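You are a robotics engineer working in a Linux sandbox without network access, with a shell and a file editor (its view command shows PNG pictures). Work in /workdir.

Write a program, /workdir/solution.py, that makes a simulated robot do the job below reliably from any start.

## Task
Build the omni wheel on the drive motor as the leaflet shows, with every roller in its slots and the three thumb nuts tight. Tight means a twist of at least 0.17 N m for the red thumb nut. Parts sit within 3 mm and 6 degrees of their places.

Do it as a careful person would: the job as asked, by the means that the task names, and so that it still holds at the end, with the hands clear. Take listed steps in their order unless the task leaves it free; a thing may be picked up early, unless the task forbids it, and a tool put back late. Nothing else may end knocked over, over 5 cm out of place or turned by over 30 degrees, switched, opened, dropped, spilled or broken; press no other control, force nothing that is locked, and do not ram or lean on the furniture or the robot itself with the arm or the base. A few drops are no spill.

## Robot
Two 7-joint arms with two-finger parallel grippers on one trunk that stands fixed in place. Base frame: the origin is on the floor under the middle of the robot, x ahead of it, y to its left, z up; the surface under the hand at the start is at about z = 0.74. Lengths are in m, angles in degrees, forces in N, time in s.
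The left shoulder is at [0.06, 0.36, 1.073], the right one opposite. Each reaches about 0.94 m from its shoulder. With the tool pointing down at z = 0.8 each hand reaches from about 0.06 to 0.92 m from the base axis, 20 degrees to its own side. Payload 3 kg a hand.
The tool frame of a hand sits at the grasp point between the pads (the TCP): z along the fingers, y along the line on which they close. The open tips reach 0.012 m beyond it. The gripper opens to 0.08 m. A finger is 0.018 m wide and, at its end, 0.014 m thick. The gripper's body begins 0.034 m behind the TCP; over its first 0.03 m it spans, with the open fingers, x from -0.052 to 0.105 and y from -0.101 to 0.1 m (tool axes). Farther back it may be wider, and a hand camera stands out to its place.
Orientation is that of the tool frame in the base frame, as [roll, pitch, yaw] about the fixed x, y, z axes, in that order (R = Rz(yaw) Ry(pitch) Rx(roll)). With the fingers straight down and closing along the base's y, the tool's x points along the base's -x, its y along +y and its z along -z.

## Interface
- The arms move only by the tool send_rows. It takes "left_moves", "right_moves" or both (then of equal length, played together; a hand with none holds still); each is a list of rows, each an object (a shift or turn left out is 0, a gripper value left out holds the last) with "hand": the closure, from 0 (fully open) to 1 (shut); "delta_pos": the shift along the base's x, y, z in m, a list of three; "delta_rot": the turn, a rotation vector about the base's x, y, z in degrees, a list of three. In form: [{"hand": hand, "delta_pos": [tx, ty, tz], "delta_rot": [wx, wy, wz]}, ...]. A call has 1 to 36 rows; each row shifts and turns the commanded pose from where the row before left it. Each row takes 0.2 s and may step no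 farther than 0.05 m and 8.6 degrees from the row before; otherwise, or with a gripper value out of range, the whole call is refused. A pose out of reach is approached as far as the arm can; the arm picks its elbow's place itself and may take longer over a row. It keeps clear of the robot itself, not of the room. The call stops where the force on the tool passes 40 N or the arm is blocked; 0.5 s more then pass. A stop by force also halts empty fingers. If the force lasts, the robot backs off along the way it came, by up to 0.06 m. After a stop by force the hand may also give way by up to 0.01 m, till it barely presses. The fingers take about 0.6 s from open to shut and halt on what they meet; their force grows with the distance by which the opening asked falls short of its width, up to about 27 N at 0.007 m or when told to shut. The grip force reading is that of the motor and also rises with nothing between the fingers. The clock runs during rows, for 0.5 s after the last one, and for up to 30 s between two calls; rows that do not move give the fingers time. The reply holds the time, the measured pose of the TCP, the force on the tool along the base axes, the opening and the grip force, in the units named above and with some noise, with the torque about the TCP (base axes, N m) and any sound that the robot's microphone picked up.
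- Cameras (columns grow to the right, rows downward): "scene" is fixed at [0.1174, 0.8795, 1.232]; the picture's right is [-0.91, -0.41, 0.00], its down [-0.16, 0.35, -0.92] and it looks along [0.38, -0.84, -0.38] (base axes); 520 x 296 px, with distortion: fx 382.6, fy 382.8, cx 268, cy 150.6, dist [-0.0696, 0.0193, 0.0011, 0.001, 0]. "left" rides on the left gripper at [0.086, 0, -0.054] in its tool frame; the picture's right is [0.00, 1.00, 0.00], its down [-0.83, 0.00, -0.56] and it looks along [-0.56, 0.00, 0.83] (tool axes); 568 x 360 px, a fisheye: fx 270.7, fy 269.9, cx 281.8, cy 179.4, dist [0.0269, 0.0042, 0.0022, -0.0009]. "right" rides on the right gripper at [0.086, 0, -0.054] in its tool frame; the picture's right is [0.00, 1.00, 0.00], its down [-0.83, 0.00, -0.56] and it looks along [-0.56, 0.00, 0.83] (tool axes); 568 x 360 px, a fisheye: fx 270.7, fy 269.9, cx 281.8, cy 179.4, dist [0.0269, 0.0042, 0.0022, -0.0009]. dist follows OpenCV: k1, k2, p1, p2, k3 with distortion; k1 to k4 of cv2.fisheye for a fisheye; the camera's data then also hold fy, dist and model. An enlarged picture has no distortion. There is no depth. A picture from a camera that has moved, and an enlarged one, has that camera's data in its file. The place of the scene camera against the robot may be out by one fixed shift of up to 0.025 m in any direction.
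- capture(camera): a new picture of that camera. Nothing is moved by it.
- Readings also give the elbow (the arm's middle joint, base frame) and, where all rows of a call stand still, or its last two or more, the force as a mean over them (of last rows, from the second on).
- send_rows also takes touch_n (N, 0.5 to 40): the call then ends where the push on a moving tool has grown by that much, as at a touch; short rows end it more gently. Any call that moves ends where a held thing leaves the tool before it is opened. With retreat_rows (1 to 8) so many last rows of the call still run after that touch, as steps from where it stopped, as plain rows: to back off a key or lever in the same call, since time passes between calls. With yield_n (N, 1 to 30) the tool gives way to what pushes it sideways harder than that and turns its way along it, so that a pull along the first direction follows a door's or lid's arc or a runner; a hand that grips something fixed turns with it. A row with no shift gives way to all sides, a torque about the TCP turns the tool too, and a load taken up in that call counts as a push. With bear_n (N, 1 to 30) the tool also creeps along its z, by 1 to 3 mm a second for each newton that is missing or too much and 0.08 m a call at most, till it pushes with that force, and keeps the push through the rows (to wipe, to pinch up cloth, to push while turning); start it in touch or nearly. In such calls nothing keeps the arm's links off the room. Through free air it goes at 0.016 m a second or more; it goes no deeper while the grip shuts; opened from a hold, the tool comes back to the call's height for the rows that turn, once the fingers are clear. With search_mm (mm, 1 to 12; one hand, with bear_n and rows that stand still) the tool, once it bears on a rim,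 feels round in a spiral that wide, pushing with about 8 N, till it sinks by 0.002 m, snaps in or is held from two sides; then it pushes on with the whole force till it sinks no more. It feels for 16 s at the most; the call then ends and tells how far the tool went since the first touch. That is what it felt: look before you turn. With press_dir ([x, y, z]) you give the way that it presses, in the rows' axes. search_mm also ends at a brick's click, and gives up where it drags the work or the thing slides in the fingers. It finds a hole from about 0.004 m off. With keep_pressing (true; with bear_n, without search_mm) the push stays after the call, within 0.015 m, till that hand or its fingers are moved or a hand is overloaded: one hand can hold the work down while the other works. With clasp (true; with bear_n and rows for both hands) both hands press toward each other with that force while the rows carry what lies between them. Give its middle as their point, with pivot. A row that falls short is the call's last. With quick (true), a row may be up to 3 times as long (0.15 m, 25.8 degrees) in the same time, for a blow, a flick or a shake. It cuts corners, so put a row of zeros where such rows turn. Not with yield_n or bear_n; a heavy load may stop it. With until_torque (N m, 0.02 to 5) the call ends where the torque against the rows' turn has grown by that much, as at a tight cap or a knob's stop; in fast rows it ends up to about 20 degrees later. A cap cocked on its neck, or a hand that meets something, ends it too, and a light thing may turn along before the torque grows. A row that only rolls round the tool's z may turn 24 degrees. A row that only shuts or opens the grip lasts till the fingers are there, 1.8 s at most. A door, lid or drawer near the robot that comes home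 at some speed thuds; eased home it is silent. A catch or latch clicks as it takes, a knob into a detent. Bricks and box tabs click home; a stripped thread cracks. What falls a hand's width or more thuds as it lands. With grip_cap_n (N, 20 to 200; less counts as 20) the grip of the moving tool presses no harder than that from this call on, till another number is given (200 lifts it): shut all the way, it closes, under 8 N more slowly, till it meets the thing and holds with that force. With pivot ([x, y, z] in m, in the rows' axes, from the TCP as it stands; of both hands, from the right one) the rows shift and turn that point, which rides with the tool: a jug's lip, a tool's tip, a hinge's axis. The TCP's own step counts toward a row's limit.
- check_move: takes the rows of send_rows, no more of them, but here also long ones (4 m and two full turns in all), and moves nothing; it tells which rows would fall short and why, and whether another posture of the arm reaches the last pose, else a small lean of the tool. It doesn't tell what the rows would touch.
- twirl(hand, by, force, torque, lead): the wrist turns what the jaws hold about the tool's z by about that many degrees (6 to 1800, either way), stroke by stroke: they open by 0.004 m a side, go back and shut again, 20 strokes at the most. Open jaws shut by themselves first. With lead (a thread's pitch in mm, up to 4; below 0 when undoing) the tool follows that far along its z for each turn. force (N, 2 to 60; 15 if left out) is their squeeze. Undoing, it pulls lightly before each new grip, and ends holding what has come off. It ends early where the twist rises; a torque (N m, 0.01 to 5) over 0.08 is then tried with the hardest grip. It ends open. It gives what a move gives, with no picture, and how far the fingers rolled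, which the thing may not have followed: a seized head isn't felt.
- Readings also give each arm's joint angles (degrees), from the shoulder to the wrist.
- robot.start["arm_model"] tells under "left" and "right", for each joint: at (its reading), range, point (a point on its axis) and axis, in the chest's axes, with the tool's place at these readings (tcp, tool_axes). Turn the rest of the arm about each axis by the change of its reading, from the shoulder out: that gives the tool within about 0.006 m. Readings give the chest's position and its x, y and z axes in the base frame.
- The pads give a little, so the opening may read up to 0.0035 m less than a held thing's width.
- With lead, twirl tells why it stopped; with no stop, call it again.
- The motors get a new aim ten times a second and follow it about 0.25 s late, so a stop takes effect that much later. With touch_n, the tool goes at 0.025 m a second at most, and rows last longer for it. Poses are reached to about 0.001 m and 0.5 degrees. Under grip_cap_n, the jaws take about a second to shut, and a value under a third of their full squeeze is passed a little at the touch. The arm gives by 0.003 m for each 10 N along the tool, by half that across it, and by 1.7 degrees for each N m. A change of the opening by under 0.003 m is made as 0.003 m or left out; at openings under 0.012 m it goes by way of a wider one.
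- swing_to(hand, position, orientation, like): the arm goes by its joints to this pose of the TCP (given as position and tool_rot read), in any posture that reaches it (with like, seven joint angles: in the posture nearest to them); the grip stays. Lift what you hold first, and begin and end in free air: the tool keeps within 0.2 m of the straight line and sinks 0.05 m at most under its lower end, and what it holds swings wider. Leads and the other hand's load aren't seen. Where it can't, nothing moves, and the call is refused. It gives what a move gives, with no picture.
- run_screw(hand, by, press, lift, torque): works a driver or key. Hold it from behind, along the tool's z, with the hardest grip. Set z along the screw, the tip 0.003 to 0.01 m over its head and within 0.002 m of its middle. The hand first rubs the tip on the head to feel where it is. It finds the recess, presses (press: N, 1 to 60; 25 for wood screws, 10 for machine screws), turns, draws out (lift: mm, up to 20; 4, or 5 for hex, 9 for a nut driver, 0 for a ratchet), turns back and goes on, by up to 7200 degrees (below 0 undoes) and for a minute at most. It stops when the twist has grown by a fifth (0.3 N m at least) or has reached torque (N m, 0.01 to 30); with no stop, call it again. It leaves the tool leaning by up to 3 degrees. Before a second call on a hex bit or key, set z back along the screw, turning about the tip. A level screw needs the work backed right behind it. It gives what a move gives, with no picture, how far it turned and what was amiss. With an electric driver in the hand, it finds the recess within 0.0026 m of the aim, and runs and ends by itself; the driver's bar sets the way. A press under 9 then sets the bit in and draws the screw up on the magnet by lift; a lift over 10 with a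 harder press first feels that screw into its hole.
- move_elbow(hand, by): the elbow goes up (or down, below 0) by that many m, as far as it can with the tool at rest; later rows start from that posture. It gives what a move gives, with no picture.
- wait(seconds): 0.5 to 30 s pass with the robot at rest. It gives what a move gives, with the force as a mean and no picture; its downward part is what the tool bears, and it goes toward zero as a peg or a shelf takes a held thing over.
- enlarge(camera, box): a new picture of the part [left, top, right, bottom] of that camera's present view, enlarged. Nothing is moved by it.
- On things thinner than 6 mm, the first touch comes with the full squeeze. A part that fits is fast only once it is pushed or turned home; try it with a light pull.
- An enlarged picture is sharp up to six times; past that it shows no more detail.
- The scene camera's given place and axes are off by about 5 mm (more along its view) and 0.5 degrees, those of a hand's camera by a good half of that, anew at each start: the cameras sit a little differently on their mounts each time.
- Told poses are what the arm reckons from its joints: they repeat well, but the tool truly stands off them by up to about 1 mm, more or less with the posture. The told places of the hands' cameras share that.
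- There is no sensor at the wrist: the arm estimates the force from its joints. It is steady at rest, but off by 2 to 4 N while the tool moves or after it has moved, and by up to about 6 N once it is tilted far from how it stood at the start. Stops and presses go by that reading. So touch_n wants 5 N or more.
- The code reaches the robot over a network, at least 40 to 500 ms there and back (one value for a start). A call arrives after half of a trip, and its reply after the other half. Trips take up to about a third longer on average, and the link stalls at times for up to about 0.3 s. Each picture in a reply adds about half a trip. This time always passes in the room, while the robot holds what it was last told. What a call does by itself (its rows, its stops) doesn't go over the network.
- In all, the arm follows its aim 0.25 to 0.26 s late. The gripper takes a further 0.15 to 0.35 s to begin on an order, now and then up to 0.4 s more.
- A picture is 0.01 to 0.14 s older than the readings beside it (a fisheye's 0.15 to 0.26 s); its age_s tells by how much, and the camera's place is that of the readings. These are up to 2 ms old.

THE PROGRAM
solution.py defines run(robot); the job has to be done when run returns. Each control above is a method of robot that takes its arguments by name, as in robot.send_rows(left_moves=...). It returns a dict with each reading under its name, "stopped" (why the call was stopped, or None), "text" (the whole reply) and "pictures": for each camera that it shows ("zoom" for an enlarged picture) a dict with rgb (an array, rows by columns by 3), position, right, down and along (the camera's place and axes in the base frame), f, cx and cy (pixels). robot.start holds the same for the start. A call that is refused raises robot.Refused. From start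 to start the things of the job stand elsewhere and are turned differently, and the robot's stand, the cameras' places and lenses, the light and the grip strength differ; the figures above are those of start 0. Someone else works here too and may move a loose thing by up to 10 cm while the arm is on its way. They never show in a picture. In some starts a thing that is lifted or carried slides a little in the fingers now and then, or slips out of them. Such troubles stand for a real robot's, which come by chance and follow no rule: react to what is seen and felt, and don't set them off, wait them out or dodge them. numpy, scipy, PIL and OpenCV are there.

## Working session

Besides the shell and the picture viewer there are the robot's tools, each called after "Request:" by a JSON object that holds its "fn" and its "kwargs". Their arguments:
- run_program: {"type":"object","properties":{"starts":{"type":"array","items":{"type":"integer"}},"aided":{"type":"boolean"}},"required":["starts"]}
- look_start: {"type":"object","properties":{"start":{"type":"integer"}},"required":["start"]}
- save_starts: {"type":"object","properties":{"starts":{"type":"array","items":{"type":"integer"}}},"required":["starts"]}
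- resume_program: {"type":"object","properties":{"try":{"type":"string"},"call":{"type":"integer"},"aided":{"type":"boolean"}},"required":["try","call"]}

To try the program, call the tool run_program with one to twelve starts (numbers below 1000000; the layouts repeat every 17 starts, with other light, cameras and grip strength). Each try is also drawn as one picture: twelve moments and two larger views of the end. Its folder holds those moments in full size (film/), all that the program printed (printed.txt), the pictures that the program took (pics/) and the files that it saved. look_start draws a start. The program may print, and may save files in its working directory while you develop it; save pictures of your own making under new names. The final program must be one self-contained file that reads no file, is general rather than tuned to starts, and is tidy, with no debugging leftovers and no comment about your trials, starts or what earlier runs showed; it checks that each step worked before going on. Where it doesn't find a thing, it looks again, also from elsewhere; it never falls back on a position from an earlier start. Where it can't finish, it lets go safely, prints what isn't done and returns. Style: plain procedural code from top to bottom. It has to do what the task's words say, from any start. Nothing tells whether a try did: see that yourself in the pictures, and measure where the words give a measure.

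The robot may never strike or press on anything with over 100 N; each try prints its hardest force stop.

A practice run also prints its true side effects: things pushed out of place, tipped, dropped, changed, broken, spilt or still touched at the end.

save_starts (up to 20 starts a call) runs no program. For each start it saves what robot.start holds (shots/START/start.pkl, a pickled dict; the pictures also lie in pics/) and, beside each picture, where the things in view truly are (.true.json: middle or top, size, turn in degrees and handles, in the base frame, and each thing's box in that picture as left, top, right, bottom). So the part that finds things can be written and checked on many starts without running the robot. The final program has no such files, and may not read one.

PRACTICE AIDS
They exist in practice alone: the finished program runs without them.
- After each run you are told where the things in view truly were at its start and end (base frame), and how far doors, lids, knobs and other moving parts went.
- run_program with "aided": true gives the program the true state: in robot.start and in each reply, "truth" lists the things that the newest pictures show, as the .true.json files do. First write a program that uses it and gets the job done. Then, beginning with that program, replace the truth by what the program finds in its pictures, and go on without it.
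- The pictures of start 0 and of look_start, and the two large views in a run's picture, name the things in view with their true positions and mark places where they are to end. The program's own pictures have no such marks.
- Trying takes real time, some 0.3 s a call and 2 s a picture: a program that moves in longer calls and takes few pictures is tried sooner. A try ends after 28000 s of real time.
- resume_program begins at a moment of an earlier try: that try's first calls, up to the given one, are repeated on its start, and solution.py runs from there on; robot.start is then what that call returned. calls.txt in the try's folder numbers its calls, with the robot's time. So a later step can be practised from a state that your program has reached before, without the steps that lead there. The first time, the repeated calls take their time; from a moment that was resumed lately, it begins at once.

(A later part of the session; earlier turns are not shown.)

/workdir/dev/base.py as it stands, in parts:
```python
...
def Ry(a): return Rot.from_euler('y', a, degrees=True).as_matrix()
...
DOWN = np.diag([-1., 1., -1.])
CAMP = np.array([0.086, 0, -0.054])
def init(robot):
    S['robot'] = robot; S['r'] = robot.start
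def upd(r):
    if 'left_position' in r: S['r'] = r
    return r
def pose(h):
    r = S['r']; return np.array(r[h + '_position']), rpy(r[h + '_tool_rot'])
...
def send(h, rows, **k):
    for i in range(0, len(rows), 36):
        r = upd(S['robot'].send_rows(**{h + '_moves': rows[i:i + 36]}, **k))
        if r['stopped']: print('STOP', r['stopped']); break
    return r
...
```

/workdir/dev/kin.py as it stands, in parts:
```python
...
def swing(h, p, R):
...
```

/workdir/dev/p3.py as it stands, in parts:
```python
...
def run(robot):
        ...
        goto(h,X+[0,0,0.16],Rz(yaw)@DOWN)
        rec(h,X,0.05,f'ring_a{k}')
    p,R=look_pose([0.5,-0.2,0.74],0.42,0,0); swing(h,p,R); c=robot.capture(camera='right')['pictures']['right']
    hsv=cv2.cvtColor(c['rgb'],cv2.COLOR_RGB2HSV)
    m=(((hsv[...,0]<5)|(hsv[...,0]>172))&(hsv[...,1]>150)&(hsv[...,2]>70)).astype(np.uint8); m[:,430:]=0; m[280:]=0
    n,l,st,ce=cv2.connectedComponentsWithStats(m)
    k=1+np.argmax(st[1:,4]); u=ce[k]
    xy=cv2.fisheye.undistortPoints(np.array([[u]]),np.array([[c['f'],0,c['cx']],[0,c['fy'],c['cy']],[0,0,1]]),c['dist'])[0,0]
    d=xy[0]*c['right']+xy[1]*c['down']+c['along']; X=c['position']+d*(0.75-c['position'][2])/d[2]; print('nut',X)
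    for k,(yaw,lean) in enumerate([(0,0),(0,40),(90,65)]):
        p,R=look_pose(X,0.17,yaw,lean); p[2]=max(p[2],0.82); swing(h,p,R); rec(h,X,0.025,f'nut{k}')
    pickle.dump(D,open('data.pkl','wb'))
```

Request:
{"fn": "run_program", "kwargs": {"starts": [0,8,16], "aided": true}}

```text
start 0: the program ran to its end; ended at 137 s after 96 calls; force stops 0; side effects: none; picture: runs/006_start0/film.png
truly, at the start (base frame, m): drive motor middle [0.417, -0.052, 0.806], turned 175.0 degrees; brass bush middle [0.368, -0.184, 0.762], turned 55.0 degrees; grey star plate middle [0.321, 0.15, 0.746], turned -38.0 degrees; orange star plate middle [0.53, 0.125, 0.754], turned -98.0 degrees; white star plate middle [0.548, 0.357, 0.744], turned -75.0 degrees; clamp ring middle [0.288, -0.197, 0.743], turned 88.0 degrees; blue roller middle [0.631, -0.28, 0.752], turned 177.0 degrees; blue roller middle [0.266, -0.249, 0.754], turned 85.0 degrees; blue roller middle [0.343, -0.297, 0.752], turned 123.0 degrees; blue roller middle [0.514, -0.537, 0.752], turned -105.0 degrees; blue roller middle [0.54, -0.309, 0.758], turned -91.0 degrees; blue roller middle [0.661, -0.402, 0.752], turned -141.0 degrees; blue roller middle [0.608, -0.1, 0.752], turned -145.0 degrees; blue roller middle [0.369, -0.465, 0.752], turned -18.0 degrees; blue roller middle [0.29, -0.036, 0.752], turned -110.0 degrees; blue roller middle [0.575, -0.528, 0.752], turned 48.0 degrees
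truly, at the end (base frame, m): drive motor middle [0.417, -0.052, 0.806], turned 175.0 degrees; brass bush middle [0.368, -0.184, 0.762], turned 55.0 degrees; grey star plate middle [0.321, 0.15, 0.746], turned -38.0 degrees; orange star plate middle [0.53, 0.125, 0.754], turned -98.0 degrees; white star plate middle [0.548, 0.357, 0.744], turned -75.0 degrees; clamp ring middle [0.288, -0.197, 0.743], turned 88.0 degrees; blue roller middle [0.631, -0.28, 0.752], turned 177.0 degrees; blue roller middle [0.266, -0.249, 0.754], turned 85.0 degrees; blue roller middle [0.343, -0.297, 0.752], turned 123.0 degrees; blue roller middle [0.514, -0.537, 0.752], turned -105.0 degrees; blue roller middle [0.54, -0.309, 0.758], turned -91.0 degrees; blue roller middle [0.661, -0.402, 0.752], turned -141.0 degrees; blue roller middle [0.608, -0.1, 0.752], turned -145.0 degrees; blue roller middle [0.369, -0.465, 0.752], turned -18.0 degrees; blue roller middle [0.29, -0.036, 0.752], turned -110.0 degrees; blue roller middle [0.575, -0.528, 0.752], turned 48.0 degrees
.125 0.908] err mm [ 0.2 -0.2  0.5] [0.4 0.2 0.1] [21.0, 10.5, 5.5, 131.7, -2.1, 38.2, 28.2] 67.6
swing left [0.321  0.1907 0.879 ] err mm [-0.1 -0.3 -0.1] [-0.15  0.16  0.29] [ 25.9 -16.8   1.8 171.   78.3  31.1  46.1] 0.0139 [25.1, -16.7, 2.6, 172.1, 78.6, 31.4, 46.1] 72.0 None
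goto left [0.321 0.15  0.892] err mm [ 0.  -0.6  0.2] [ 0.1 -0.1 -0.5] [20.9, -16.5, 21.2, 167.5, 12.1, 28.5, 30.2] 76.6
swing left [ 0.417  -0.0926  0.957 ] err mm [-0.2  0.5 -0.2] [ 0.05 -0.17 -0.11] [ 51.3  29.7   7.9  92.7 -20.6  88.7 -24.6] 0.0 [50.0, 29.7, 9.5, 92.9, -21.4, 88.7, -24.1] 81.2 None
goto left [ 0.417 -0.052  0.93 ] err mm [-0.3  0.2 -1.2] [-0.3 -0.   0.1] [47.1, 10.7, 1.9, 127.8, -0.3, 41.3, 49.4] 85.8
goto left [ 0.417 -0.052  0.93 ] err mm [-0.2  0.4  0.5] [-0.2  0.1 -0.3] [111.1, 23.3, -63.3, 126.3, 29.4, 46.6, 118.4] 90.8
small 0.0003 [-0.1  0.   0. ]
small 0.0003 [0.3 0.2 0. ]
small 0.0003 [ 0.9  0.2 -0.1]
small 0 [-0.3 -0.2  0. ]
small 0 [0. 0. 0.]
small -0.001 [-1.  -0.2  0. ]
swing left [0.35 0.4  1.05] err mm [ 0.2  0.4 -0.2] [-0.1 -0.   0.1] [ -6.4 -47.6  -1.4 163.   -1.2  64.6  -6.9] 0.0 [-6.2, -47.5, -1.8, 163.0, -1.3, 64.5, -6.7] 102.0 None
swing right [ 0.288 -0.197  0.907] err mm [ 0.2  0.3 -0.2] [-0.1  0.2  0.2] [ 31.1 -32.    6.5 171.    6.   34.9  31.7] 0.0714 [-3.0, -41.1, 52.2, 173.5, 46.9, 45.5, 4.1] 104.5 None
goto right [ 0.288 -0.197  0.907] err mm [-0.1 -0.3  0.8] [ 0.2 -0.3 -0.3] [-3.3, -42.2, 53.0, 173.8, 48.3, 45.9, 3.8] 108.4
goto right [ 0.288 -0.197  0.907] err mm [-0.3  0.  -0.6] [ 0.1  -0.03  0.2 ] [-3.1, -41.6, 52.8, 173.8, 47.9, 45.5, -71.5] 112.5
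goto right [ 0.288 -0.197  0.907] err mm [0.2 0.3 0.5] [0.14 0.04 0.5 ] [-3.1, -41.7, 52.6, 173.6, 47.7, 45.8, -146.6] 116.7
swing right [ 0.5406 -0.2     1.067 ] err mm [ 0.3 -0.3  0. ] [ 0.    0.15 -0.  ] [ 11.4  14.4   3.8  98.4   7.7 100.4  14.5] 0.0 [9.5, 14.6, 5.9, 98.2, 7.4, 100.6, 14.8] 123.0 None
nut [ 0.57759552 -0.16412431  0.75      ]
swing right [ 0.6183 -0.1641  0.827 ] err mm [0.4 0.2 0.5] [0.08 0.25 0.14] [12.5 45.9  4.9 85.   6.  82.2 14.4] 0.0 [11.9, 46.1, 5.7, 84.6, 5.5, 82.7, 14.6] 125.2 None
swing right [ 0.5593 -0.1641  0.8351] err mm [ 0.  -0.5  0.2] [-0.1  -0.05 -0.01] [ 18.5  20.1   2.6 133.7  -8.2  21.   28.4] 0.0 [19.2, 20.1, 1.9, 133.7, -7.8, 21.0, 28.0] 129.1 None
swing right [ 0.5776 -0.2167  0.82  ] err mm [-0.1 -0.2 -0.5] [-0.05 -0.17 -0.  ] [  -1.3   24.6   12.3  128.6   51.8   32.8 -126. ] 0.0 [-4.2, 24.9, 15.2, 128.9, 50.5, 31.6, -125.4] 135.2 None

start 8: the program ran to its end; ended at 140 s after 96 calls; force stops 0; side effects: none; picture: runs/006_start8/film.png
truly, at the start (base frame, m): drive motor middle [0.415, 0.115, 0.806], turned -94.0 degrees; brass bush middle [0.241, 0.149, 0.762], turned -108.0 degrees; grey star plate middle [0.302, 0.296, 0.746], turned -93.0 degrees; orange star plate middle [0.486, 0.315, 0.754], turned -86.0 degrees; white star plate middle [0.548, 0.524, 0.744], turned -30.0 degrees; clamp ring middle [0.244, 0.032, 0.743], turned -178.0 degrees; blue roller middle [0.306, -0.147, 0.752], turned 3.0 degrees; blue roller middle [0.318, -0.325, 0.752], turned 119.0 degrees; blue roller middle [0.308, -0.256, 0.752], turned 169.0 degrees; blue roller middle [0.278, -0.051, 0.752], turned -94.0 degrees; blue roller middle [0.425, -0.237, 0.758], turned 125.0 degrees; blue roller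 middle [0.647, -0.271, 0.752], turned -100.0 degrees; blue roller middle [0.53, 0.054, 0.752], turned -5.0 degrees; blue roller middle [0.228, -0.143, 0.752], turned 5.0 degrees; blue roller middle [0.507, -0.083, 0.758], turned 151.0 degrees; blue roller middle [0.335, 0.007, 0.752], turned 9.0 degrees
truly, at the end (base frame, m): drive motor middle [0.415, 0.115, 0.806], turned -94.0 degrees; brass bush middle [0.241, 0.149, 0.762], turned -108.0 degrees; grey star plate middle [0.302, 0.296, 0.746], turned -93.0 degrees; orange star plate middle [0.486, 0.315, 0.754], turned -86.0 degrees; white star plate middle [0.548, 0.524, 0.744], turned -30.0 degrees; clamp ring middle [0.244, 0.032, 0.743], turned -178.0 degrees; blue roller middle [0.306, -0.147, 0.752], turned 3.0 degrees; blue roller middle [0.318, -0.325, 0.752], turned 119.0 degrees; blue roller middle [0.308, -0.256, 0.752], turned 169.0 degrees; blue roller middle [0.278, -0.051, 0.752], turned -94.0 degrees; blue roller middle [0.425, -0.237, 0.758], turned 125.0 degrees; blue roller middle [0.647, -0.271, 0.752], turned -100.0 degrees; blue roller middle [0.53, 0.054, 0.752], turned -5.0 degrees; blue roller middle [0.228, -0.143, 0.752], turned 5.0 degrees; blue roller middle [0.507, -0.083, 0.758], turned 151.0 degrees; blue roller middle [0.335, 0.007, 0.752], turned 9.0 degrees
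left [0.486 0.315 0.908] err mm [-0.3 -0.9 -0.2] [ 0.2 -0.  -0. ] [0.0, -3.4, 6.3, 150.7, 0.4, 32.7, 6.0] 70.1
swing left [0.302  0.3367 0.879 ] err mm [-0.1 -0.1  0.1] [ 0.05 -0.   -0.2 ] [ -8.3 -26.3  -3.3 171.   47.3  46.3  39.8] 0.0855 [-72.1, -53.1, 69.6, 173.7, 79.1, 87.2, 20.4] 74.6 None
goto left [0.302 0.296 0.892] err mm [ 0.9  4.5 -1.3] [-2.98  3.16  9.78] [-45.9, -93.8, 82.5, 173.7, 83.7, 98.9, -29.8] 79.1
swing left [0.415  0.0744 0.957 ] err mm [-0.1 -0.3  0.3] [0.05 0.08 0.06] [ 38.1   7.9   9.7 125.6 -24.3  75.  -29.6] 0.0 [36.8, 8.0, 11.0, 125.5, -24.4, 75.2, -29.6] 84.5 None
goto left [0.415 0.115 0.93 ] err mm [-0.4  0.7 -0.6] [0.1 0.2 0.3] [29.2, -6.1, 5.4, 149.5, 1.1, 36.8, 34.1] 89.1
goto left [0.415 0.115 0.93 ] err mm [0.3 0.5 0.3] [ 0.1 -0.  -0.2] [-6.0, -8.2, 41.5, 149.4, 8.8, 37.1, 118.0] 94.0
small 0.0003 [ 0.   0.  -0.1]
small 0.0003 [0. 0. 0.]
small 0.0003 [0.8 0.2 0.1]
small 0 [-0.1  0.  -0.1]
small 0 [0.  0.  0.1]
small -0.001 [-0.8 -0.2 -0.3]
swing left [0.35 0.4  1.05] err mm [-0.2  0.2 -0.1] [ 0.  -0.1  0.2] [ -6.4 -47.5  -1.4 162.9  -1.2  64.6  -6.9] 0.0 [-5.7, -47.7, -2.1, 163.1, -1.7, 64.6, -6.2] 105.0 None
swing right [0.244 0.032 0.907] err mm [-0.7  0.2 -0.5] [-0.3 -0.4 -0. ] [ 50.2  -2.6  14.8 149.8   1.3  32.7  64. ] 0.0 [47.0, -2.7, 18.2, 149.9, 0.7, 32.8, 64.6] 107.7 None
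goto right [0.244 0.032 0.907] err mm [0.2 0.  0.1] [-0.2  0.2  0. ] [46.9, -2.7, 18.0, 149.7, 1.8, 33.1, 63.5] 111.8
goto right [0.244 0.032 0.907] err mm [0.5 0.2 0.2] [-0.26  0.17  0.2 ] [48.4, -2.6, 16.5, 149.6, 1.4, 33.3, -11.5] 116.0
goto right [0.244 0.032 0.907] err mm [-0.8  0.   0.4] [0.01 0.22 0.3 ] [50.2, -2.7, 14.9, 149.8, 1.8, 32.9, -86.7] 120.3
swing right [ 0.5406 -0.2     1.067 ] err mm [ 0.7 -0.5 -0.1] [-0.17 -0.15 -0.19] [ 11.3  14.4   3.8  98.4   7.7 100.4  14.5] 0.0 [11.2, 14.4, 4.0, 98.4, 7.6, 100.3, 14.7] 125.2 None
nut [ 0.28626506 -0.21169622  0.75      ]
swing right [ 0.3269 -0.2117  0.827 ] err mm [-0.   0.2  0.1] [-0.    0.05  0.1 ] [ 16.6   7.7   6.3 151.3  14.8  54.   10.8] 0.0 [14.9, 7.7, 8.0, 151.3, 14.5, 54.0, 11.0] 128.1 None
swing right [ 0.2679 -0.2117  0.8351] err mm [-0.2 -0.2  0.2] [-0.   -0.15 -0.1 ] [ 32.1 -25.8   5.6 171.   -4.4  13.6  41.5] 0.1994 [-23.6, 13.1, 77.8, 161.4, 123.6, -21.2, -72.5] 133.3 None
swing right [ 0.2863 -0.2643  0.82  ] err mm [-0.5  0.3  0. ] [-0.25  0.09 -0.15] [  15.    -8.8    2.3  171.    85.6   29.7 -155.1] 0.0625 [-81.0, 59.0, 87.0, 166.6, 102.0, -29.1, -191.6] 138.7 None

start 16: the program ran to its end; ended at 133 s after 96 calls; force stops 0; side effects: none; picture: runs/006_start16/film.png
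truly, at the start (base frame, m): drive motor middle [0.52, -0.006, 0.806], turned -97.0 degrees; brass bush middle [0.368, 0.055, 0.762], turned 17.0 degrees; grey star plate middle [0.396, 0.207, 0.746], turned -86.0 degrees; orange star plate middle [0.575, 0.205, 0.754], turned -86.0 degrees; white star plate middle [0.569, 0.416, 0.744], turned -167.0 degrees; clamp ring middle [0.356, -0.033, 0.743], turned -82.0 degrees; blue roller middle [0.406, -0.122, 0.752], turned -172.0 degrees; blue roller middle [0.552, -0.212, 0.758], turned -92.0 degrees; blue roller middle [0.639, -0.051, 0.752], turned 86.0 degrees; blue roller middle [0.429, -0.437, 0.752], turned -31.0 degrees; blue roller middle [0.708, -0.281, 0.752], turned -144.0 degrees; blue roller middle [0.685, -0.387, 0.752], turned 39.0 degrees; blue roller middle [0.571, -0.143, 0.758], turned 0.0 degrees; blue roller middle [0.646, -0.198, 0.752], turned -178.0 degrees; blue roller middle [0.339, -0.174, 0.752], turned 75.0 degrees; blue roller middle [0.408, -0.221, 0.752], turned 141.0 degrees
truly, at the end (base frame, m): drive motor middle [0.52, -0.006, 0.806], turned -97.0 degrees; brass bush middle [0.368, 0.055, 0.762], turned 17.0 degrees; grey star plate middle [0.396, 0.207, 0.746], turned -86.0 degrees; orange star plate middle [0.575, 0.205, 0.754], turned -86.0 degrees; white star plate middle [0.569, 0.416, 0.744], turned -167.0 degrees; clamp ring middle [0.356, -0.033, 0.743], turned -82.0 degrees; blue roller middle [0.423, -0.147, 0.752], turned 105.0 degrees; blue roller middle [0.552, -0.212, 0.758], turned -92.0 degrees; blue roller middle [0.639, -0.051, 0.752], turned 86.0 degrees; blue roller middle [0.429, -0.437, 0.752], turned -31.0 degrees; blue roller middle [0.708,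 -0.281, 0.752], turned -144.0 degrees; blue roller middle [0.685, -0.387, 0.752], turned 39.0 degrees; blue roller middle [0.571, -0.143, 0.758], turned 0.0 degrees; blue roller middle [0.646, -0.198, 0.752], turned -178.0 degrees; blue roller middle [0.339, -0.174, 0.752], turned 75.0 degrees; blue roller middle [0.408, -0.221, 0.752], turned 141.0 degrees
[0.575 0.205 0.908] err mm [ 0.2 -0.3  0.4] [ 0.2 -0.  -0.3] [9.9, 12.2, 6.9, 129.5, -2.6, 38.5, 18.4] 67.4
swing left [0.396  0.2477 0.879 ] err mm [0.1 0.  0.5] [ 0.15 -0.08  0.26] [ 10.2  -7.6  -0.3 162.1  64.2  38.   43.5] 0.0 [9.7, -7.8, 0.5, 162.2, 64.3, 37.7, 43.8] 71.4 None
goto left [0.396 0.207 0.892] err mm [-0.3 -0.6  0.4] [ 0.   0.2 -0.3] [12.3, -10.2, 13.3, 161.6, 5.1, 28.6, 20.6] 75.8
swing left [ 0.52   -0.0466  0.957 ] err mm [ 0.2 -0.1 -0.4] [-0.15 -0.17  0.09] [ 45.2  33.9   4.2  86.  -23.9  87.8 -33.8] 0.0 [44.2, 33.9, 5.6, 86.1, -24.5, 87.8, -33.3] 80.3 None
goto left [ 0.52  -0.006  0.93 ] err mm [-0.6  0.1  0.2] [-0.4  0.3  0.1] [40.2, 16.8, -1.8, 118.5, 1.4, 44.7, 37.6] 84.7
goto left [ 0.52  -0.006  0.93 ] err mm [ 0.9 -0.1  0.7] [ 0.   0.5 -0.1] [68.3, 19.9, -31.2, 117.5, 14.5, 46.7, 118.4] 89.3
small 0.0003 [0. 0. 0.]
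small 0.0003 [ 0.9 -0.4  0.1]
small 0.0003 [-0.1  0.   0.1]
small 0 [0. 0. 0.]
small 0 [0. 0. 0.]
small -0.001 [-0.7  0.5 -0.1]
swing left [0.35 0.4  1.05] err mm [-0.5  0.5  0. ] [ 0.  -0.3  0.2] [ -6.4 -47.6  -1.4 162.9  -1.2  64.6  -6.9] 0.0 [-6.3, -47.8, -1.7, 163.1, -1.3, 64.4, -6.6] 99.7 None
swing right [ 0.356 -0.033  0.907] err mm [-0.6  0.  -0.7] [-0.3 -0.   0.2] [ 36.9  -1.4  11.  148.3   0.5  33.1  47.5] 0.0 [36.3, -1.4, 11.7, 148.4, 0.1, 33.1, 47.7] 101.9 None
goto right [ 0.356 -0.033  0.907] err mm [-0.1  0.1 -0.7] [-0.1  0.  -0.3] [36.3, -1.3, 11.7, 148.4, 0.3, 33.0, 48.0] 105.5
goto right [ 0.356 -0.033  0.907] err mm [ 0.  -0.1  0.2] [-0.07  0.12  0.4 ] [36.8, -1.5, 11.1, 148.3, 0.7, 33.4, -28.1] 109.5
goto right [ 0.356 -0.033  0.907] err mm [0.  0.1 0.3] [-0.22  0.01 -0.1 ] [37.4, -1.4, 10.6, 148.2, 0.2, 33.4, -102.1] 113.6
swing right [ 0.5406 -0.2     1.067 ] err mm [ 0.2  0.  -0.4] [ 0.   -0.15  0.2 ] [ 11.4  14.4   3.8  98.3   7.8 100.4  14.5] 0.0 [11.9, 14.4, 3.3, 98.5, 7.7, 100.2, 14.2] 118.6 None
nut [ 0.33168444 -0.10719442  0.75      ]
swing right [ 0.3723 -0.1072  0.827 ] err mm [-0.1  0.2  0.6] [-0.08  0.05  0.26] [ 22.4  18.1   9.8 135.   17.3  58.1  19.3] 0.0 [21.1, 18.1, 11.1, 135.0, 16.6, 58.1, 19.6] 120.8 None
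swing right [ 0.3134 -0.1072  0.8351] err mm [-0.4 -0.3  0.4] [ 0.   -0.25  0.1 ] [ 32.6   0.4   9.6 165.2 -21.2  10.9  62.9] 0.0 [35.3, 0.2, 6.8, 165.4, -22.0, 10.7, 63.5] 124.1 None
swing right [ 0.3317 -0.1598  0.82  ] err mm [-0.3 -0.4 -0.2] [ 0.05 -0.    0.  ] [  26.7    2.5    8.4  162.2   97.6   24.6 -149.2] 0.0 [24.8, 2.5, 10.2, 162.2, 97.6, 24.7, -149.4] 131.4 None
```

```bash
cd /workdir/runs/; ls; grep small 00*_start0/printed.txt
```

```text
002_start1
003_start3
004_start11
005_start11
006_start0
006_start16
006_start8
small 0.0003 [-0.1  0.   0. ]
small 0.0003 [0.3 0.2 0. ]
small 0.0003 [ 0.9  0.2 -0.1]
small 0 [-0.3 -0.2  0. ]
small 0 [0. 0. 0.]
small -0.001 [-1.  -0.2  0. ]
```

```bash
cd /workdir && cat > tmp/a.py <<'E'
import pickle,numpy as np,cv2
rows=[]
for s in (0,8,16):
    D={d['name']:d for d in pickle.load(open(f'/workdir/runs/006_start{s}/data.pkl','rb'))}
    rows.append(np.hstack([cv2.resize(D[n]['rgb'],(330,330),interpolation=cv2.INTER_AREA) for n in ['motor_0','motor_1','motor_2','nut0','nut2','fopen1']]))
cv2.imwrite('/workdir/tmp/m1.png',np.vstack(rows)[...,::-1])
E
python3 tmp/a.py
```

```text
(no output)
```

View /workdir/tmp/m1.png

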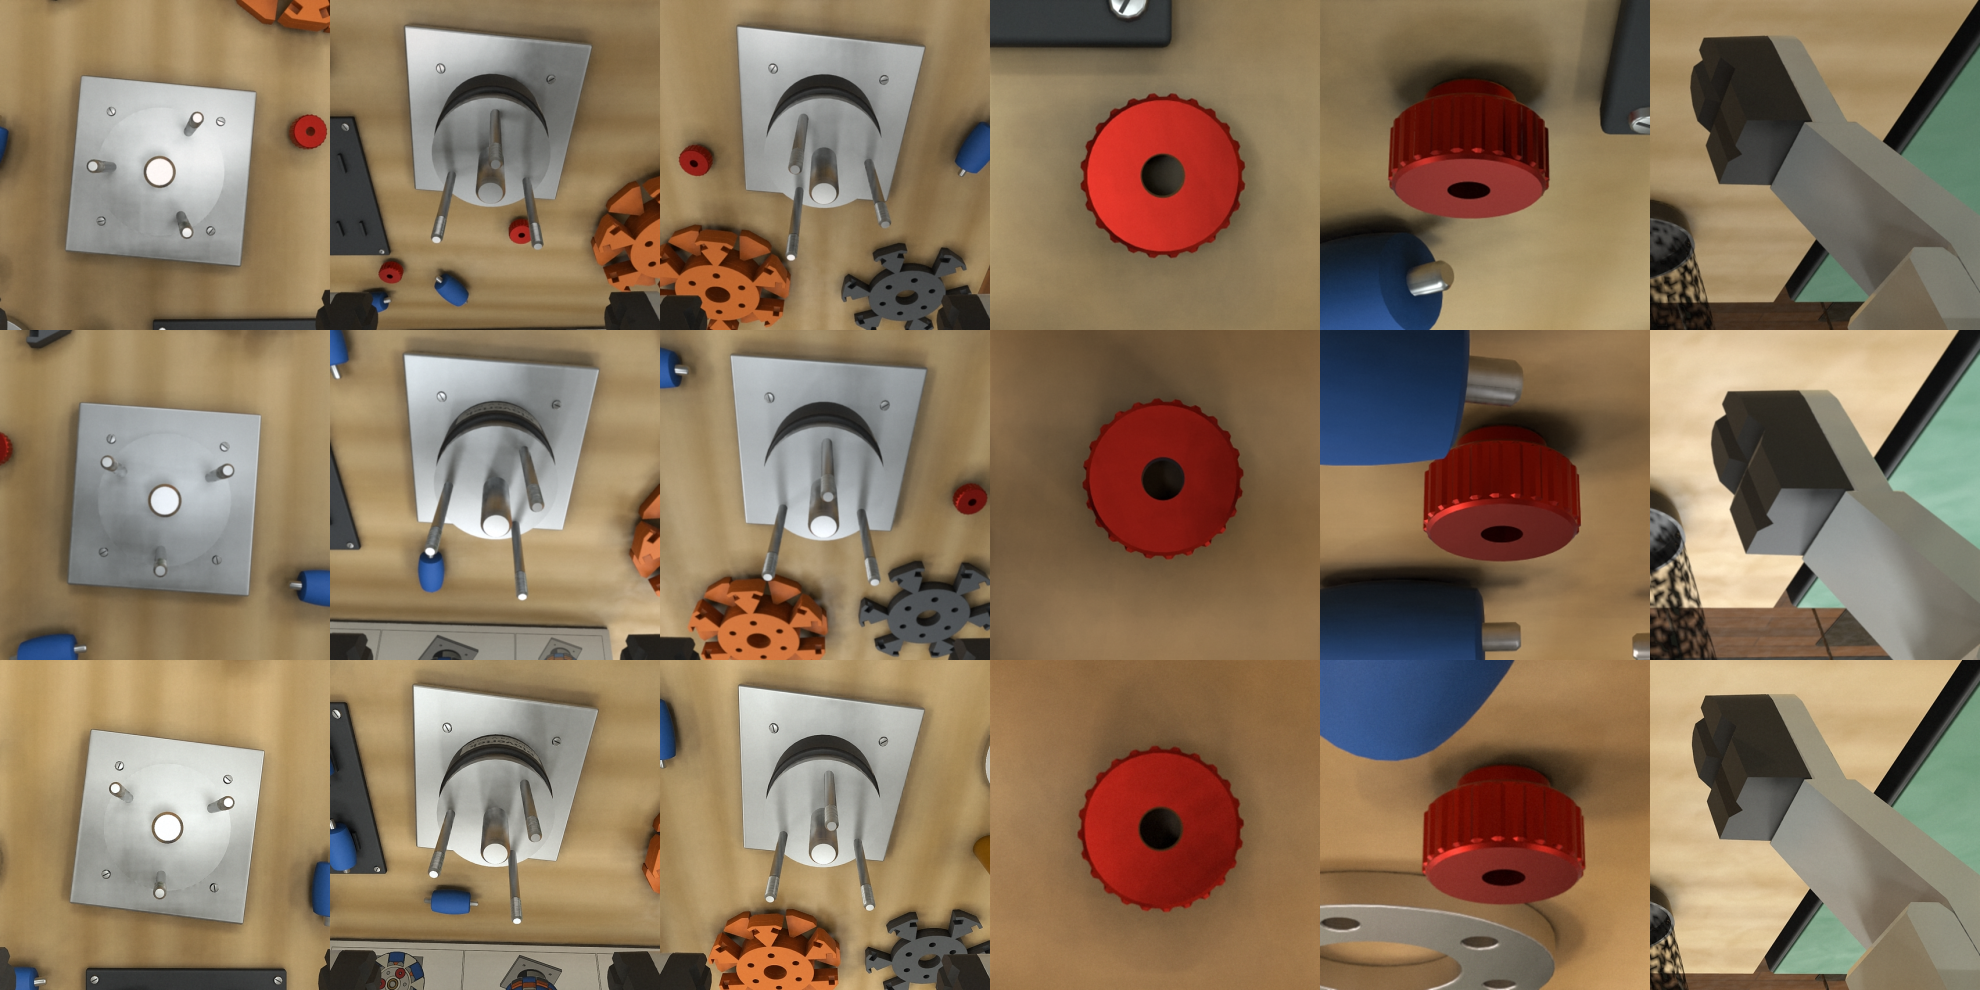

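```bash
cd /workdir && cat > tmp/ef.py <<'E'
import numpy as np, cv2, pickle
from scipy.spatial.transform import Rotation as Rot
from scipy.optimize import least_squares
np.set_printoptions(precision=3,suppress=True,linewidth=200)
def rv(v): return cv2.Rodrigues(np.asarray(v,float))[0]
def Rz(a): return rv([0,0,np.radians(a)])
def prep(d):
    p=dict(d); A=np.array([d['right'],d['down'],d['along']]).T; U,_,V=np.linalg.svd(A); p['axes']=U@V
    p['img']=cv2.GaussianBlur(d['rgb'].astype(np.float32),(0,0),0.8); return p
def proj(p,X):
    v=(X-p['position'])@p['axes']; return np.array([p['cx'],p['cy']])+p['f']*v[...,:2]/v[...,2:]
def samp(img,u):
    u=u.astype(np.float32); return cv2.remap(img,u[...,0],u[...,1],cv2.INTER_CUBIC,borderMode=cv2.BORDER_REPLICATE)
def edges(p,P,T,rng):
    u=proj(p,P); t=proj(p,P+T*1e-4)-u; t/=np.linalg.norm(t,axis=1,keepdims=True)+1e-12; n=np.c_[t[:,1],-t[:,0]]
    s=np.arange(-rng-1,rng+1.01,0.5)
    pr=sum(samp(p['img'],u[:,None]+s[None,:,None]*n[:,None]+k*t[:,None]) for k in (-1.5,0,1.5))/3
    g=np.linalg.norm(pr[:,2:]-pr[:,:-2],axis=2); s=s[1:-1]
    pk=(g[:,1:-1]>=g[:,:-2])&(g[:,1:-1]>g[:,2:])
    sc=np.where(pk,np.sqrt(g[:,1:-1])*np.exp(-0.5*(s[1:-1]/rng)**2),0); k=sc.argmax(1)+1; i=np.arange(len(u))
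    a,b,c=g[i,k-1],g[i,k],g[i,k+1]; off=s[k]+0.25*(a-c)/np.minimum(a-2*b+c,-1e-6)
    ok=(sc.max(1)>0)&(b>3)&(u.min(1)>3)&(u[:,0]<p['img'].shape[1]-4)&(u[:,1]<p['img'].shape[0]-4)
    return u+off[:,None]*n,n,ok
def circle(c,r,z,n):
    a=np.arange(n)*2*np.pi/n; e=np.c_[np.cos(a),np.sin(a),0*a]
    return e*r+[c[0],c[1],z],e
def seg(a,b,z,n):
    a=np.array(a);b=np.array(b);t=(np.arange(n)+0.5)/n; d=(b-a)/np.linalg.norm(b-a)
    return np.c_[a+t[:,None]*(b-a),np.full(n,z)],np.tile([d[1],-d[0],0],(n,1))
def plate(g,armoff=30):
    hub,bore,bolt,hole,gap,tip=g
    L=[];K=[]
    for k in range(6):
        R=Rz(60*k); L.append(circle(R@[bolt,0,0],hole,0,16)); K+=[1]*16
        a=np.radians(np.linspace(-20,20,10)+60*k+armoff-30); e=np.c_[np.cos(a),np.sin(a),0*a]; L.append((e*hub,e)); K+=[0]*10
        R=Rz(60*k+armoff-30)
        for P,N in [seg((0.044,gap),(0.056,gap),0,6),seg((0.056,-gap),(0.044,-gap),0,6)]: L.append((P@R.T,N@R.T)); K+=[0]*6
        R=Rz(60*k+armoff); P,N=seg((tip,-0.009),(tip,0.009),0,8); L.append((P@R.T,N@R.T)); K+=[0]*8
    L.append(circle((0,0),bore,0,40)); K+=[1]*40
    return np.vstack([l[0] for l in L]),np.vstack([l[1] for l in L]),np.array(K)
def fitpose(p,P,N,K,c,R,rngs=(16,10,6,3,2,2),sig=(0.01,0.01,0.004,0.01,0.01,0.1)):
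    x=np.zeros(6); T=np.cross([0,0,1],N)
    for rng in rngs:
        Rx=rv(x[3:])@R; W=P@Rx.T+c+x[:3]
        vis=(K==1)|(np.sum((N@Rx.T)*(p['position']-W),1)<0)
        u,n,ok=edges(p,W,T@Rx.T,rng); ok&=vis
        f=lambda x:np.r_[np.sum((proj(p,P[ok]@(rv(x[3:])@R).T+c+x[:3])-u[ok])*n[ok],1),x/sig]
        r=least_squares(f,x,loss='cauchy',f_scale=max(0.4,rng/6),x_scale=1e-3); x=r.x
    return c+x[:3],rv(x[3:])@R,u,n,ok,r.fun[:-6]
def draw(p,U,name=None,sc=1):
    im=cv2.resize(p['rgb'],None,fx=sc,fy=sc,interpolation=cv2.INTER_CUBIC)
    for q in U: cv2.circle(im,tuple(np.round((q+0.5)*sc*16-8).astype(int).tolist()),12,(255,0,255),-1,cv2.LINE_AA,4)
    if name: cv2.imwrite(name,im[...,::-1])
    return im
E
cat > tmp/a.py <<'E'
from ef import *
import json
g0=np.array([0.0435,0.013,0.029,0.00375,0.0198,0.0737])
out={};ims=[]
for s in (0,8,16):
    D={d['name']:prep(d) for d in pickle.load(open(f'/workdir/runs/006_start{s}/data.pkl','rb'))}
    T={t['name']:t for t in json.load(open(f'/workdir/shots/{s}/pics/000_left.true.json'))['things']}
    t=T['white star plate']; P,N,K=plate(g0,0)
    for nm in D:
        if not nm.startswith('white'): continue
        p=D[nm]; c,R,u,n,ok,res=fitpose(p,P,N,K,np.array(t['centre'][:2]+[0.748]),Rz(t['yaw']))
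        print(s,nm,c*1000,Rot.from_matrix(R).as_euler('xyz',degrees=True),ok.sum(),np.median(np.abs(res)).round(2), (p['tool'][1].T@(p['position']-p['tool'][0]))*1000)
        out[s,nm]=dict(p={k:v for k,v in p.items() if k not in('img','rgb')},c=c,R=R,u=u,n=n,ok=ok)
        if nm in('white_a0','white_c0') : ims.append(draw(p,proj(p,P@R.T+c)[ok]))
pickle.dump(out,open('/workdir/tmp/white.pkl','wb'))
cv2.imwrite('/workdir/tmp/m1.png',np.hstack(ims[:3])[...,::-1])
E
cd tmp; python3 a.py
```

```text
0 white_a0 [549.294 354.431 749.036] [ -0.128  -0.231 -74.88 ] 252 0.31 [ 85.104  -0.047 -54.849]
0 white_a1 [550.818 356.416 748.722] [  0.263  -0.28  -74.937] 232 0.28 [ 85.822  -0.938 -54.657]
0 white_a2 [549.272 358.112 748.759] [  0.415   0.037 -74.901] 252 0.33 [ 87.053  -0.35  -54.751]
0 white_a3 [547.115 355.332 748.945] [ -0.206   0.115 -74.902] 252 0.34 [ 86.004   0.846 -54.649]
0 white_b0 [548.668 354.9   748.368] [ -0.031  -0.179 -74.821] 241 0.26 [ 85.49   -0.08  -54.553]
0 white_b1 [549.381 354.002 749.497] [ -0.015  -0.32  -74.906] 241 0.37 [ 85.2     0.091 -54.8  ]
0 white_c0 [549.288 353.872 748.801] [  0.03   -0.326 -74.768] 244 0.22 [ 85.82    0.27  -55.052]
0 white_c1 [551.097 356.961 749.09 ] [  0.226  -0.042 -74.712] 244 0.26 [ 86.413  -0.936 -54.875]
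0 white_c2 [548.261 358.316 748.986] [ -0.025   0.098 -74.801] 244 0.23 [ 86.999  -0.338 -54.132]
0 white_c3 [546.793 354.911 748.77 ] [ -0.155  -0.158 -74.779] 244 0.2 [ 86.461   0.885 -54.928]
8 white_a0 [544.969 523.68  755.998] [ -0.171   0.228 -30.4  ] 249 0.34 [ 86.097  -1.137 -54.695]
8 white_a1 [546.88  520.685 755.842] [ -0.281  -0.109 -30.519] 253 0.36 [ 87.067  -0.601 -54.652]
8 white_a2 [550.055 521.433 756.196] [ -0.066  -0.316 -30.482] 252 0.33 [ 86.796   1.102 -54.952]
8 white_a3 [547.56  526.012 755.817] [  0.222   0.213 -30.5  ] 253 0.39 [ 84.997  -0.192 -54.6  ]
8 white_b0 [545.049 523.464 755.136] [ -0.124   0.128 -30.489] 230 0.22 [ 85.794  -1.144 -54.498]
8 white_b1 [544.762 523.286 756.305] [ -0.176   0.285 -30.504] 230 0.36 [ 85.995  -1.219 -54.56 ]
8 white_c0 [549.812 523.467 756.381] [ -0.146   0.005 -30.447] 244 0.22 [ 86.163  -1.057 -54.729]
8 white_c1 [547.505 524.81  756.344] [ -0.092  -0.03  -30.418] 244 0.23 [ 87.239  -0.173 -54.002]
8 white_c2 [546.136 523.073 756.442] [ -0.05    0.013 -30.411] 244 0.25 [ 86.794   0.948 -54.515]
8 white_c3 [548.765 521.605 756.445] [ -0.086   0.146 -30.404] 244 0.23 [ 85.535   0.162 -55.366]
16 white_a0 [571.279 417.269 747.107] [  -0.394   -0.224 -167.386] 252 0.29 [ 86.103  -0.955 -54.652]
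16 white_a1 [569.393 418.26  747.277] [   0.092   -0.458 -167.369] 252 0.3 [ 87.168  -0.687 -54.644]
16 white_a2 [567.571 416.921 747.593] [   0.366   -0.009 -167.376] 252 0.3 [ 86.876   0.807 -54.945]
16 white_a3 [570.97  414.685 746.991] [  -0.322    0.267 -167.388] 232 0.27 [ 85.005   0.005 -54.849]
16 white_b0 [571.486 416.91  746.503] [  -0.326   -0.157 -167.457] 242 0.19 [ 85.801  -1.1   -54.75 ]
16 white_b1 [571.144 417.697 747.781] [  -0.297   -0.241 -167.438] 250 0.35 [ 86.002  -1.101 -54.55 ]
16 white_c0 [570.355 416.925 746.51 ] [  -0.278   -0.053 -167.562] 244 0.22 [ 86.208  -1.204 -54.963]
16 white_c1 [568.673 417.29  746.495] [  -0.046   -0.302 -167.526] 244 0.21 [ 87.465  -0.111 -54.028]
16 white_c2 [568.627 415.942 746.678] [   0.198   -0.042 -167.557] 244 0.23 [ 86.913   1.192 -54.222]
16 white_c3 [570.433 415.606 746.457] [  -0.133    0.173 -167.611] 244 0.22 [ 85.423   0.087 -55.322]
```

View /workdir/tmp/m1.png

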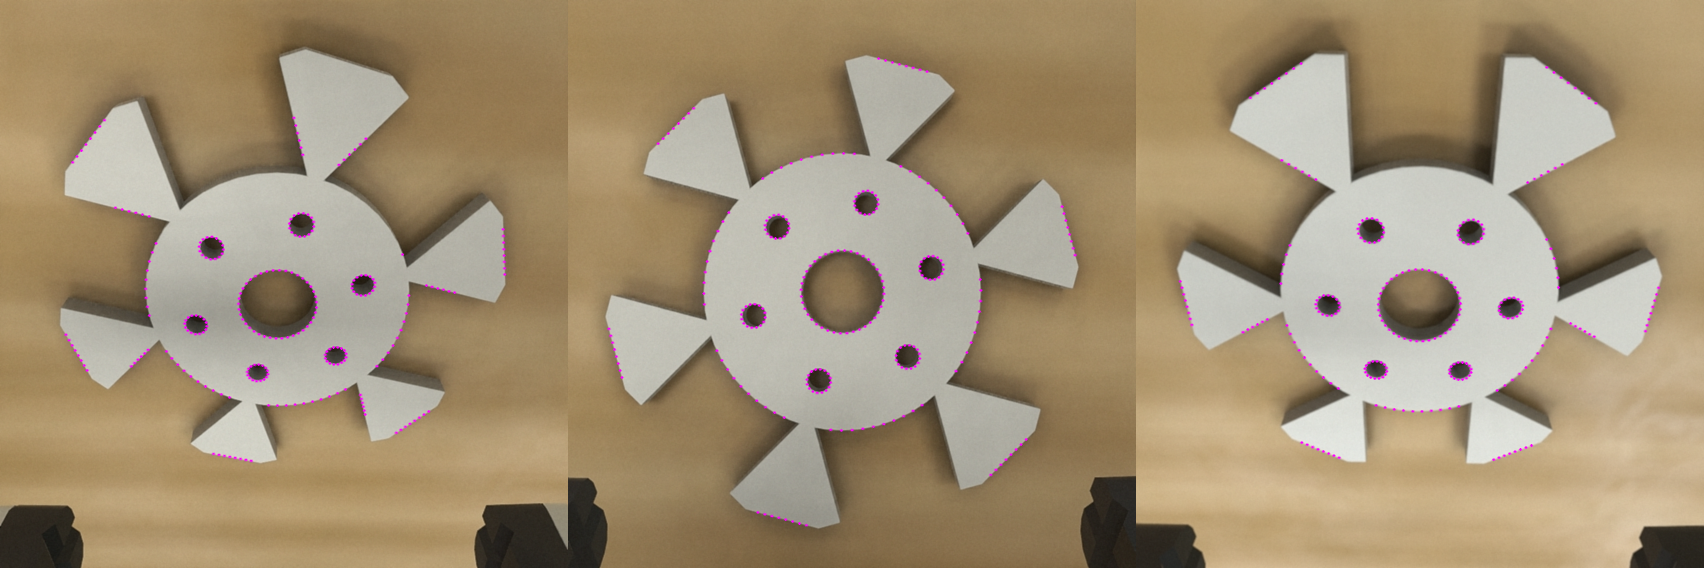

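```bash
cd /workdir && cat > tmp/a.py <<'E'
from ef import *
import sys
O=pickle.load(open('/workdir/tmp/white.pkl','rb'))
g0=np.array([0.0435,0.013,0.029,0.00375,0.0198,0.0737])
S=(0,8,16); keys=list(O)
MR=np.array([[0,1,0],[-0.8265,0,-0.563],[-0.563,0,0.8265]]).T; U,_,V=np.linalg.svd(MR);MR=U@V
def run(mode,sv):
    def f(x,rep=False):
        g=g0+x[:6]; P,N,K=plate(g,0); r=[]
        for j,k in enumerate(keys):
            o=O[k]; i=S.index(k[0]); m=x[6+10*i:12+10*i]; w=x[12+10*i:16+10*i]; e=x[36+6*j:42+6*j]
            p=dict(o['p']); 
            Rt=p['axes']@MR.T
            pos=p['position'] if mode=='cam' else p['tool'][0]+Rt@[0.086,0,-0.0547]
            p['position']=pos+Rt@m[:3]+e[:3]; p['axes']=rv(e[3:])@Rt@rv(m[3:])@MR
            o0=O[k[0],'white_c0']; yaw=np.degrees(np.arctan2(o0['R'][1,0],o0['R'][0,0])+w[3])
            W=P[o['ok']]@Rz(yaw).T+o0['c']+w[:3]
            r.append(np.sum((proj(p,W)-o['u'][o['ok']])*o['n'][o['ok']],1)*0.5)
            if rep and sv>1e-5: print(k,e[:3]*1000,np.degrees(e[3:]))
        if rep:
            print(mode,'g',g*1000,'res',np.median(np.abs(np.concatenate(r)))*2, 'e rms',np.sqrt(np.mean(x[36:].reshape(-1,6)**2,0))*1000)
            for i in range(3): print(S[i],'mount',x[6+10*i:9+10*i]*1000,np.degrees(x[9+10*i:12+10*i]),'plate',(O[S[i],'white_c0']['c']+x[12+10*i:15+10*i])*1000)
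        r.append((x[36:].reshape(-1,6)/[sv,sv,sv,sv*2,sv*2,sv*2]).ravel()*0.2)
        return np.concatenate(r)
    x=np.zeros(36+6*len(keys))
    r=least_squares(f,x,x_scale=1e-3,max_nfev=6)
    r=least_squares(f,r.x,x_scale=1e-3,loss='soft_l1',f_scale=0.3,max_nfev=6); f(r.x,True)
run('cam',3e-4); run('tool',3e-4)
E
cd tmp; time python3 a.py | grep -v "^(8\|^(16"
```

```text
(0, 'white_a0') [-0.081 -0.129 -0.04 ] [ 0.01   0.02  -0.011]
(0, 'white_a1') [-0.036 -0.073  0.113] [0.023 0.015 0.001]
(0, 'white_a2') [0.056 0.122 0.16 ] [ 0.038  0.045 -0.01 ]
(0, 'white_a3') [-0.151  0.043  0.027] [-0.011  0.053  0.003]
(0, 'white_b0') [ 0.304 -0.188 -0.003] [-0.006  0.025 -0.015]
(0, 'white_b1') [-0.072 -0.108 -0.094] [0.008 0.01  0.007]
(0, 'white_c0') [0.044 0.28  0.065] [0.055 0.009 0.002]
(0, 'white_c1') [-0.341 -0.017 -0.226] [ 0.021  0.021 -0.014]
(0, 'white_c2') [ 0.083  0.034 -0.122] [ 0.041 -0.005  0.017]
(0, 'white_c3') [0.181 0.06  0.107] [0.026 0.004 0.007]
cam g [43.921 12.977 29.034  3.644 19.759 74.504] res 0.09441235100357381 e rms [0.123 0.11  0.121 0.475 0.437 0.17 ]
0 mount [ 1.025  1.347 -0.931] [-0.314  0.091  0.104] plate [548.641 356.37  748.18 ]
8 mount [-1.811 -0.549  6.402] [-0.003 -0.104 -0.121] plate [547.971 523.214 748.088]
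16 mount [ 2.877  0.139 -1.984] [ 0.343 -0.096 -0.045] plate [569.576 416.374 747.814]
(0, 'white_a0') [ 0.05  -0.151  0.084] [ 0.009  0.015 -0.011]
(0, 'white_a1') [ 0.04  -0.078  0.065] [ 0.021  0.013 -0.   ]
(0, 'white_a2') [ 0.055 -0.102  0.128] [ 0.03   0.044 -0.008]
(0, 'white_a3') [-0.194 -0.003 -0.147] [-0.009  0.056  0.002]
(0, 'white_b0') [ 0.12  -0.277 -0.071] [-0.008  0.028 -0.016]
(0, 'white_b1') [ 0.018 -0.06   0.002] [0.009 0.004 0.007]
(0, 'white_c0') [-0.041  0.458  0.048] [0.063 0.012 0.002]
(0, 'white_c1') [-0.254  0.016 -0.1  ] [ 0.022  0.019 -0.014]
(0, 'white_c2') [-0.028  0.171 -0.302] [ 0.049 -0.002  0.017]
(0, 'white_c3') [0.21  0.126 0.283] [0.029 0.004 0.007]
tool g [43.894 12.969 29.015  3.642 19.746 74.457] res 0.0943430755405133 e rms [0.111 0.143 0.126 0.478 0.443 0.17 ]
0 mount [ 1.218  1.387 -0.303] [-0.314  0.089  0.105] plate [547.675 356.223 747.681]
8 mount [-1.698 -0.464  7.035] [-0.003 -0.103 -0.12 ] plate [547.769 524.36  747.63 ]
16 mount [ 3.046  0.223 -1.421] [ 0.342 -0.094 -0.041] plate [569.329 417.432 747.387]
real	0m28.116s
user	0m32.800s
sys	0m0.475s
```

```bash
cd /workdir && cat > tmp/a.py <<'E'
import pickle,numpy as np,cv2
D={d['name']:d for d in pickle.load(open(f'/workdir/runs/006_start0/data.pkl','rb'))}
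ims=[]
for n in ['fopen-1','fshut','fopen1']:
    im=(255*(D[n]['rgb']/255.)**0.6).astype(np.uint8)
    for k in range(0,568,50):
        cv2.line(im,(k,0),(k,8),(255,0,255)); cv2.line(im,(0,k),(8,k),(255,0,255)); cv2.putText(im,str(k),(k+2,18),0,0.35,(255,0,255)); cv2.putText(im,str(k),(10,k+4),0,0.35,(255,0,255))
    ims.append(im); print(D[n]['f'],D[n]['cx'],D[n]['cy'],D[n]['opening'])
cv2.imwrite('/workdir/tmp/m1.png',np.hstack(ims)[...,::-1])
E
python3 tmp/a.py
```

```text
1017.0 864.6 -233.0 0.08
930.0 287.3 -172.8 0.0
1020.4 -295.6 -234.2 0.08
```

View /workdir/tmp/m1.png

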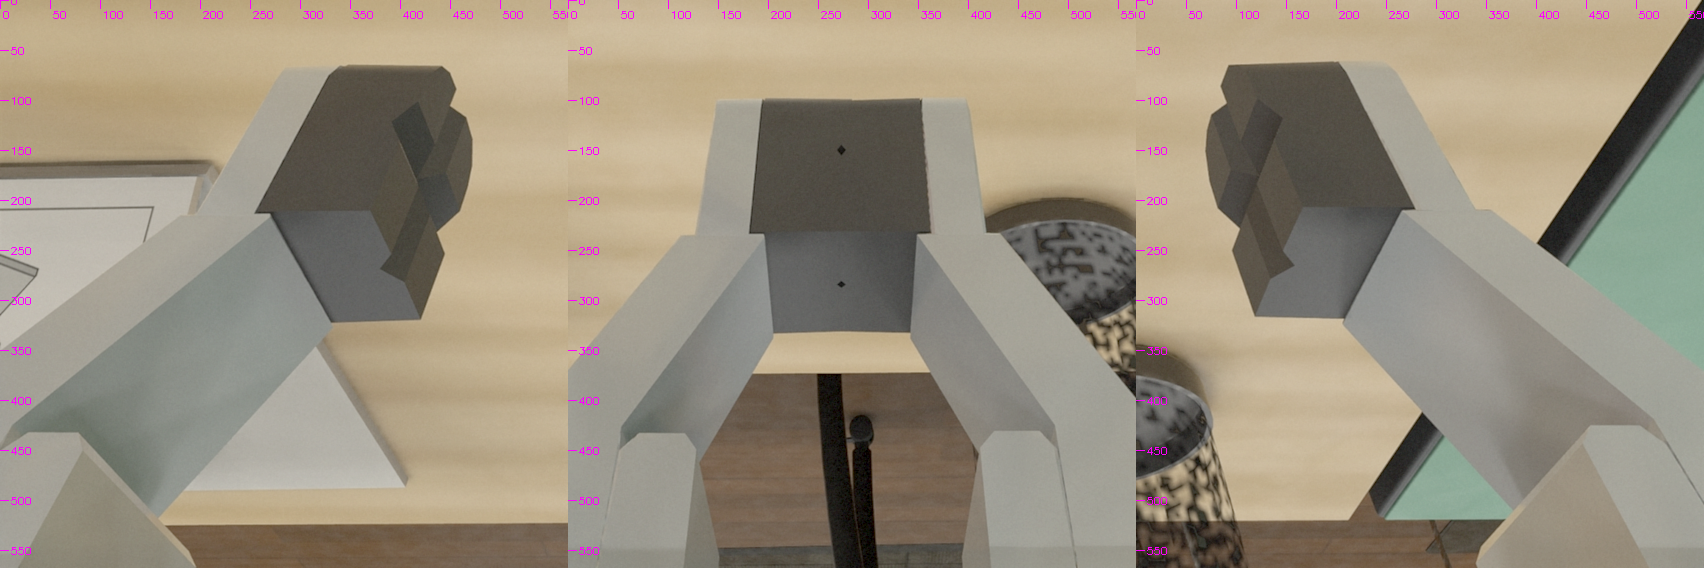

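```bash
cd /workdir && cat > dev/p4.py <<'E'
def run(robot):
    init(robot)
    D=[]
    for h,y in (('left',0.33),('right',-0.27)):
        R=Ry(24.25)@DOWN; swing(h,np.array([0.45,y,1.32])-R@CAMP,R)
    upd(robot.wait(seconds=0.5))
    for h,box in (('left',[140,0,430,280]),('left',[20,20,270,280]),('right',[140,0,430,280]),('right',[300,20,550,280])):
        p=dict(robot.enlarge(camera=h,box=box)['pictures']['zoom']); p['tool']=pose(h); p['hand']=h; D.append(p)
    pickle.dump(D,open('data.pkl','wb'))
    T={t['name']:t for t in robot.start['truth']}
    if abs(T['drive motor']['centre'][0]-0.417)<0.002 or abs(T['drive motor']['centre'][0]-0.611)<0.002:
        h='right'; rng=np.random.default_rng(0)
        swing(h,[0.45,-0.1,0.95],DOWN); upd(robot.wait(seconds=0.5))
        c=np.array([0.45,-0.1,0.95])
        def rep(tag):
            p,R=pose(h); print(tag,np.round((p-c)*1000,1),np.round(Rot.from_matrix(R@DOWN.T).as_rotvec(degrees=True),1))
        rep('swing')
        for k in range(10):
            d=rng.normal(size=3)*0.002; c=c+d; send(h,[{'delta_pos':d.tolist()}]); rep(f'move {np.round(d*1000,1)}')
            if k<5: send(h,[{}]*3); rep('   still')
        for k in range(8):
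            d=np.array([0,0,-0.002]); c=c+d; send(h,[{'delta_pos':d.tolist()}]+[{}]*2); rep('down2')
        for k in range(4):
            d=np.array([0,0,-0.001]); c=c+d*10; send(h,[{'delta_pos':d.tolist()}]*10,touch_n=6); rep('down10 touch')
        for k in range(4):
            d=np.array([0,0,0.01]); c=c+d; send(h,[{'delta_pos':d.tolist()}]+[{}]*2); rep('up10')
    print('.'*1500)
E
cat dev/base.py dev/kin.py dev/p4.py > solution.py
```

```text
(no output)
```

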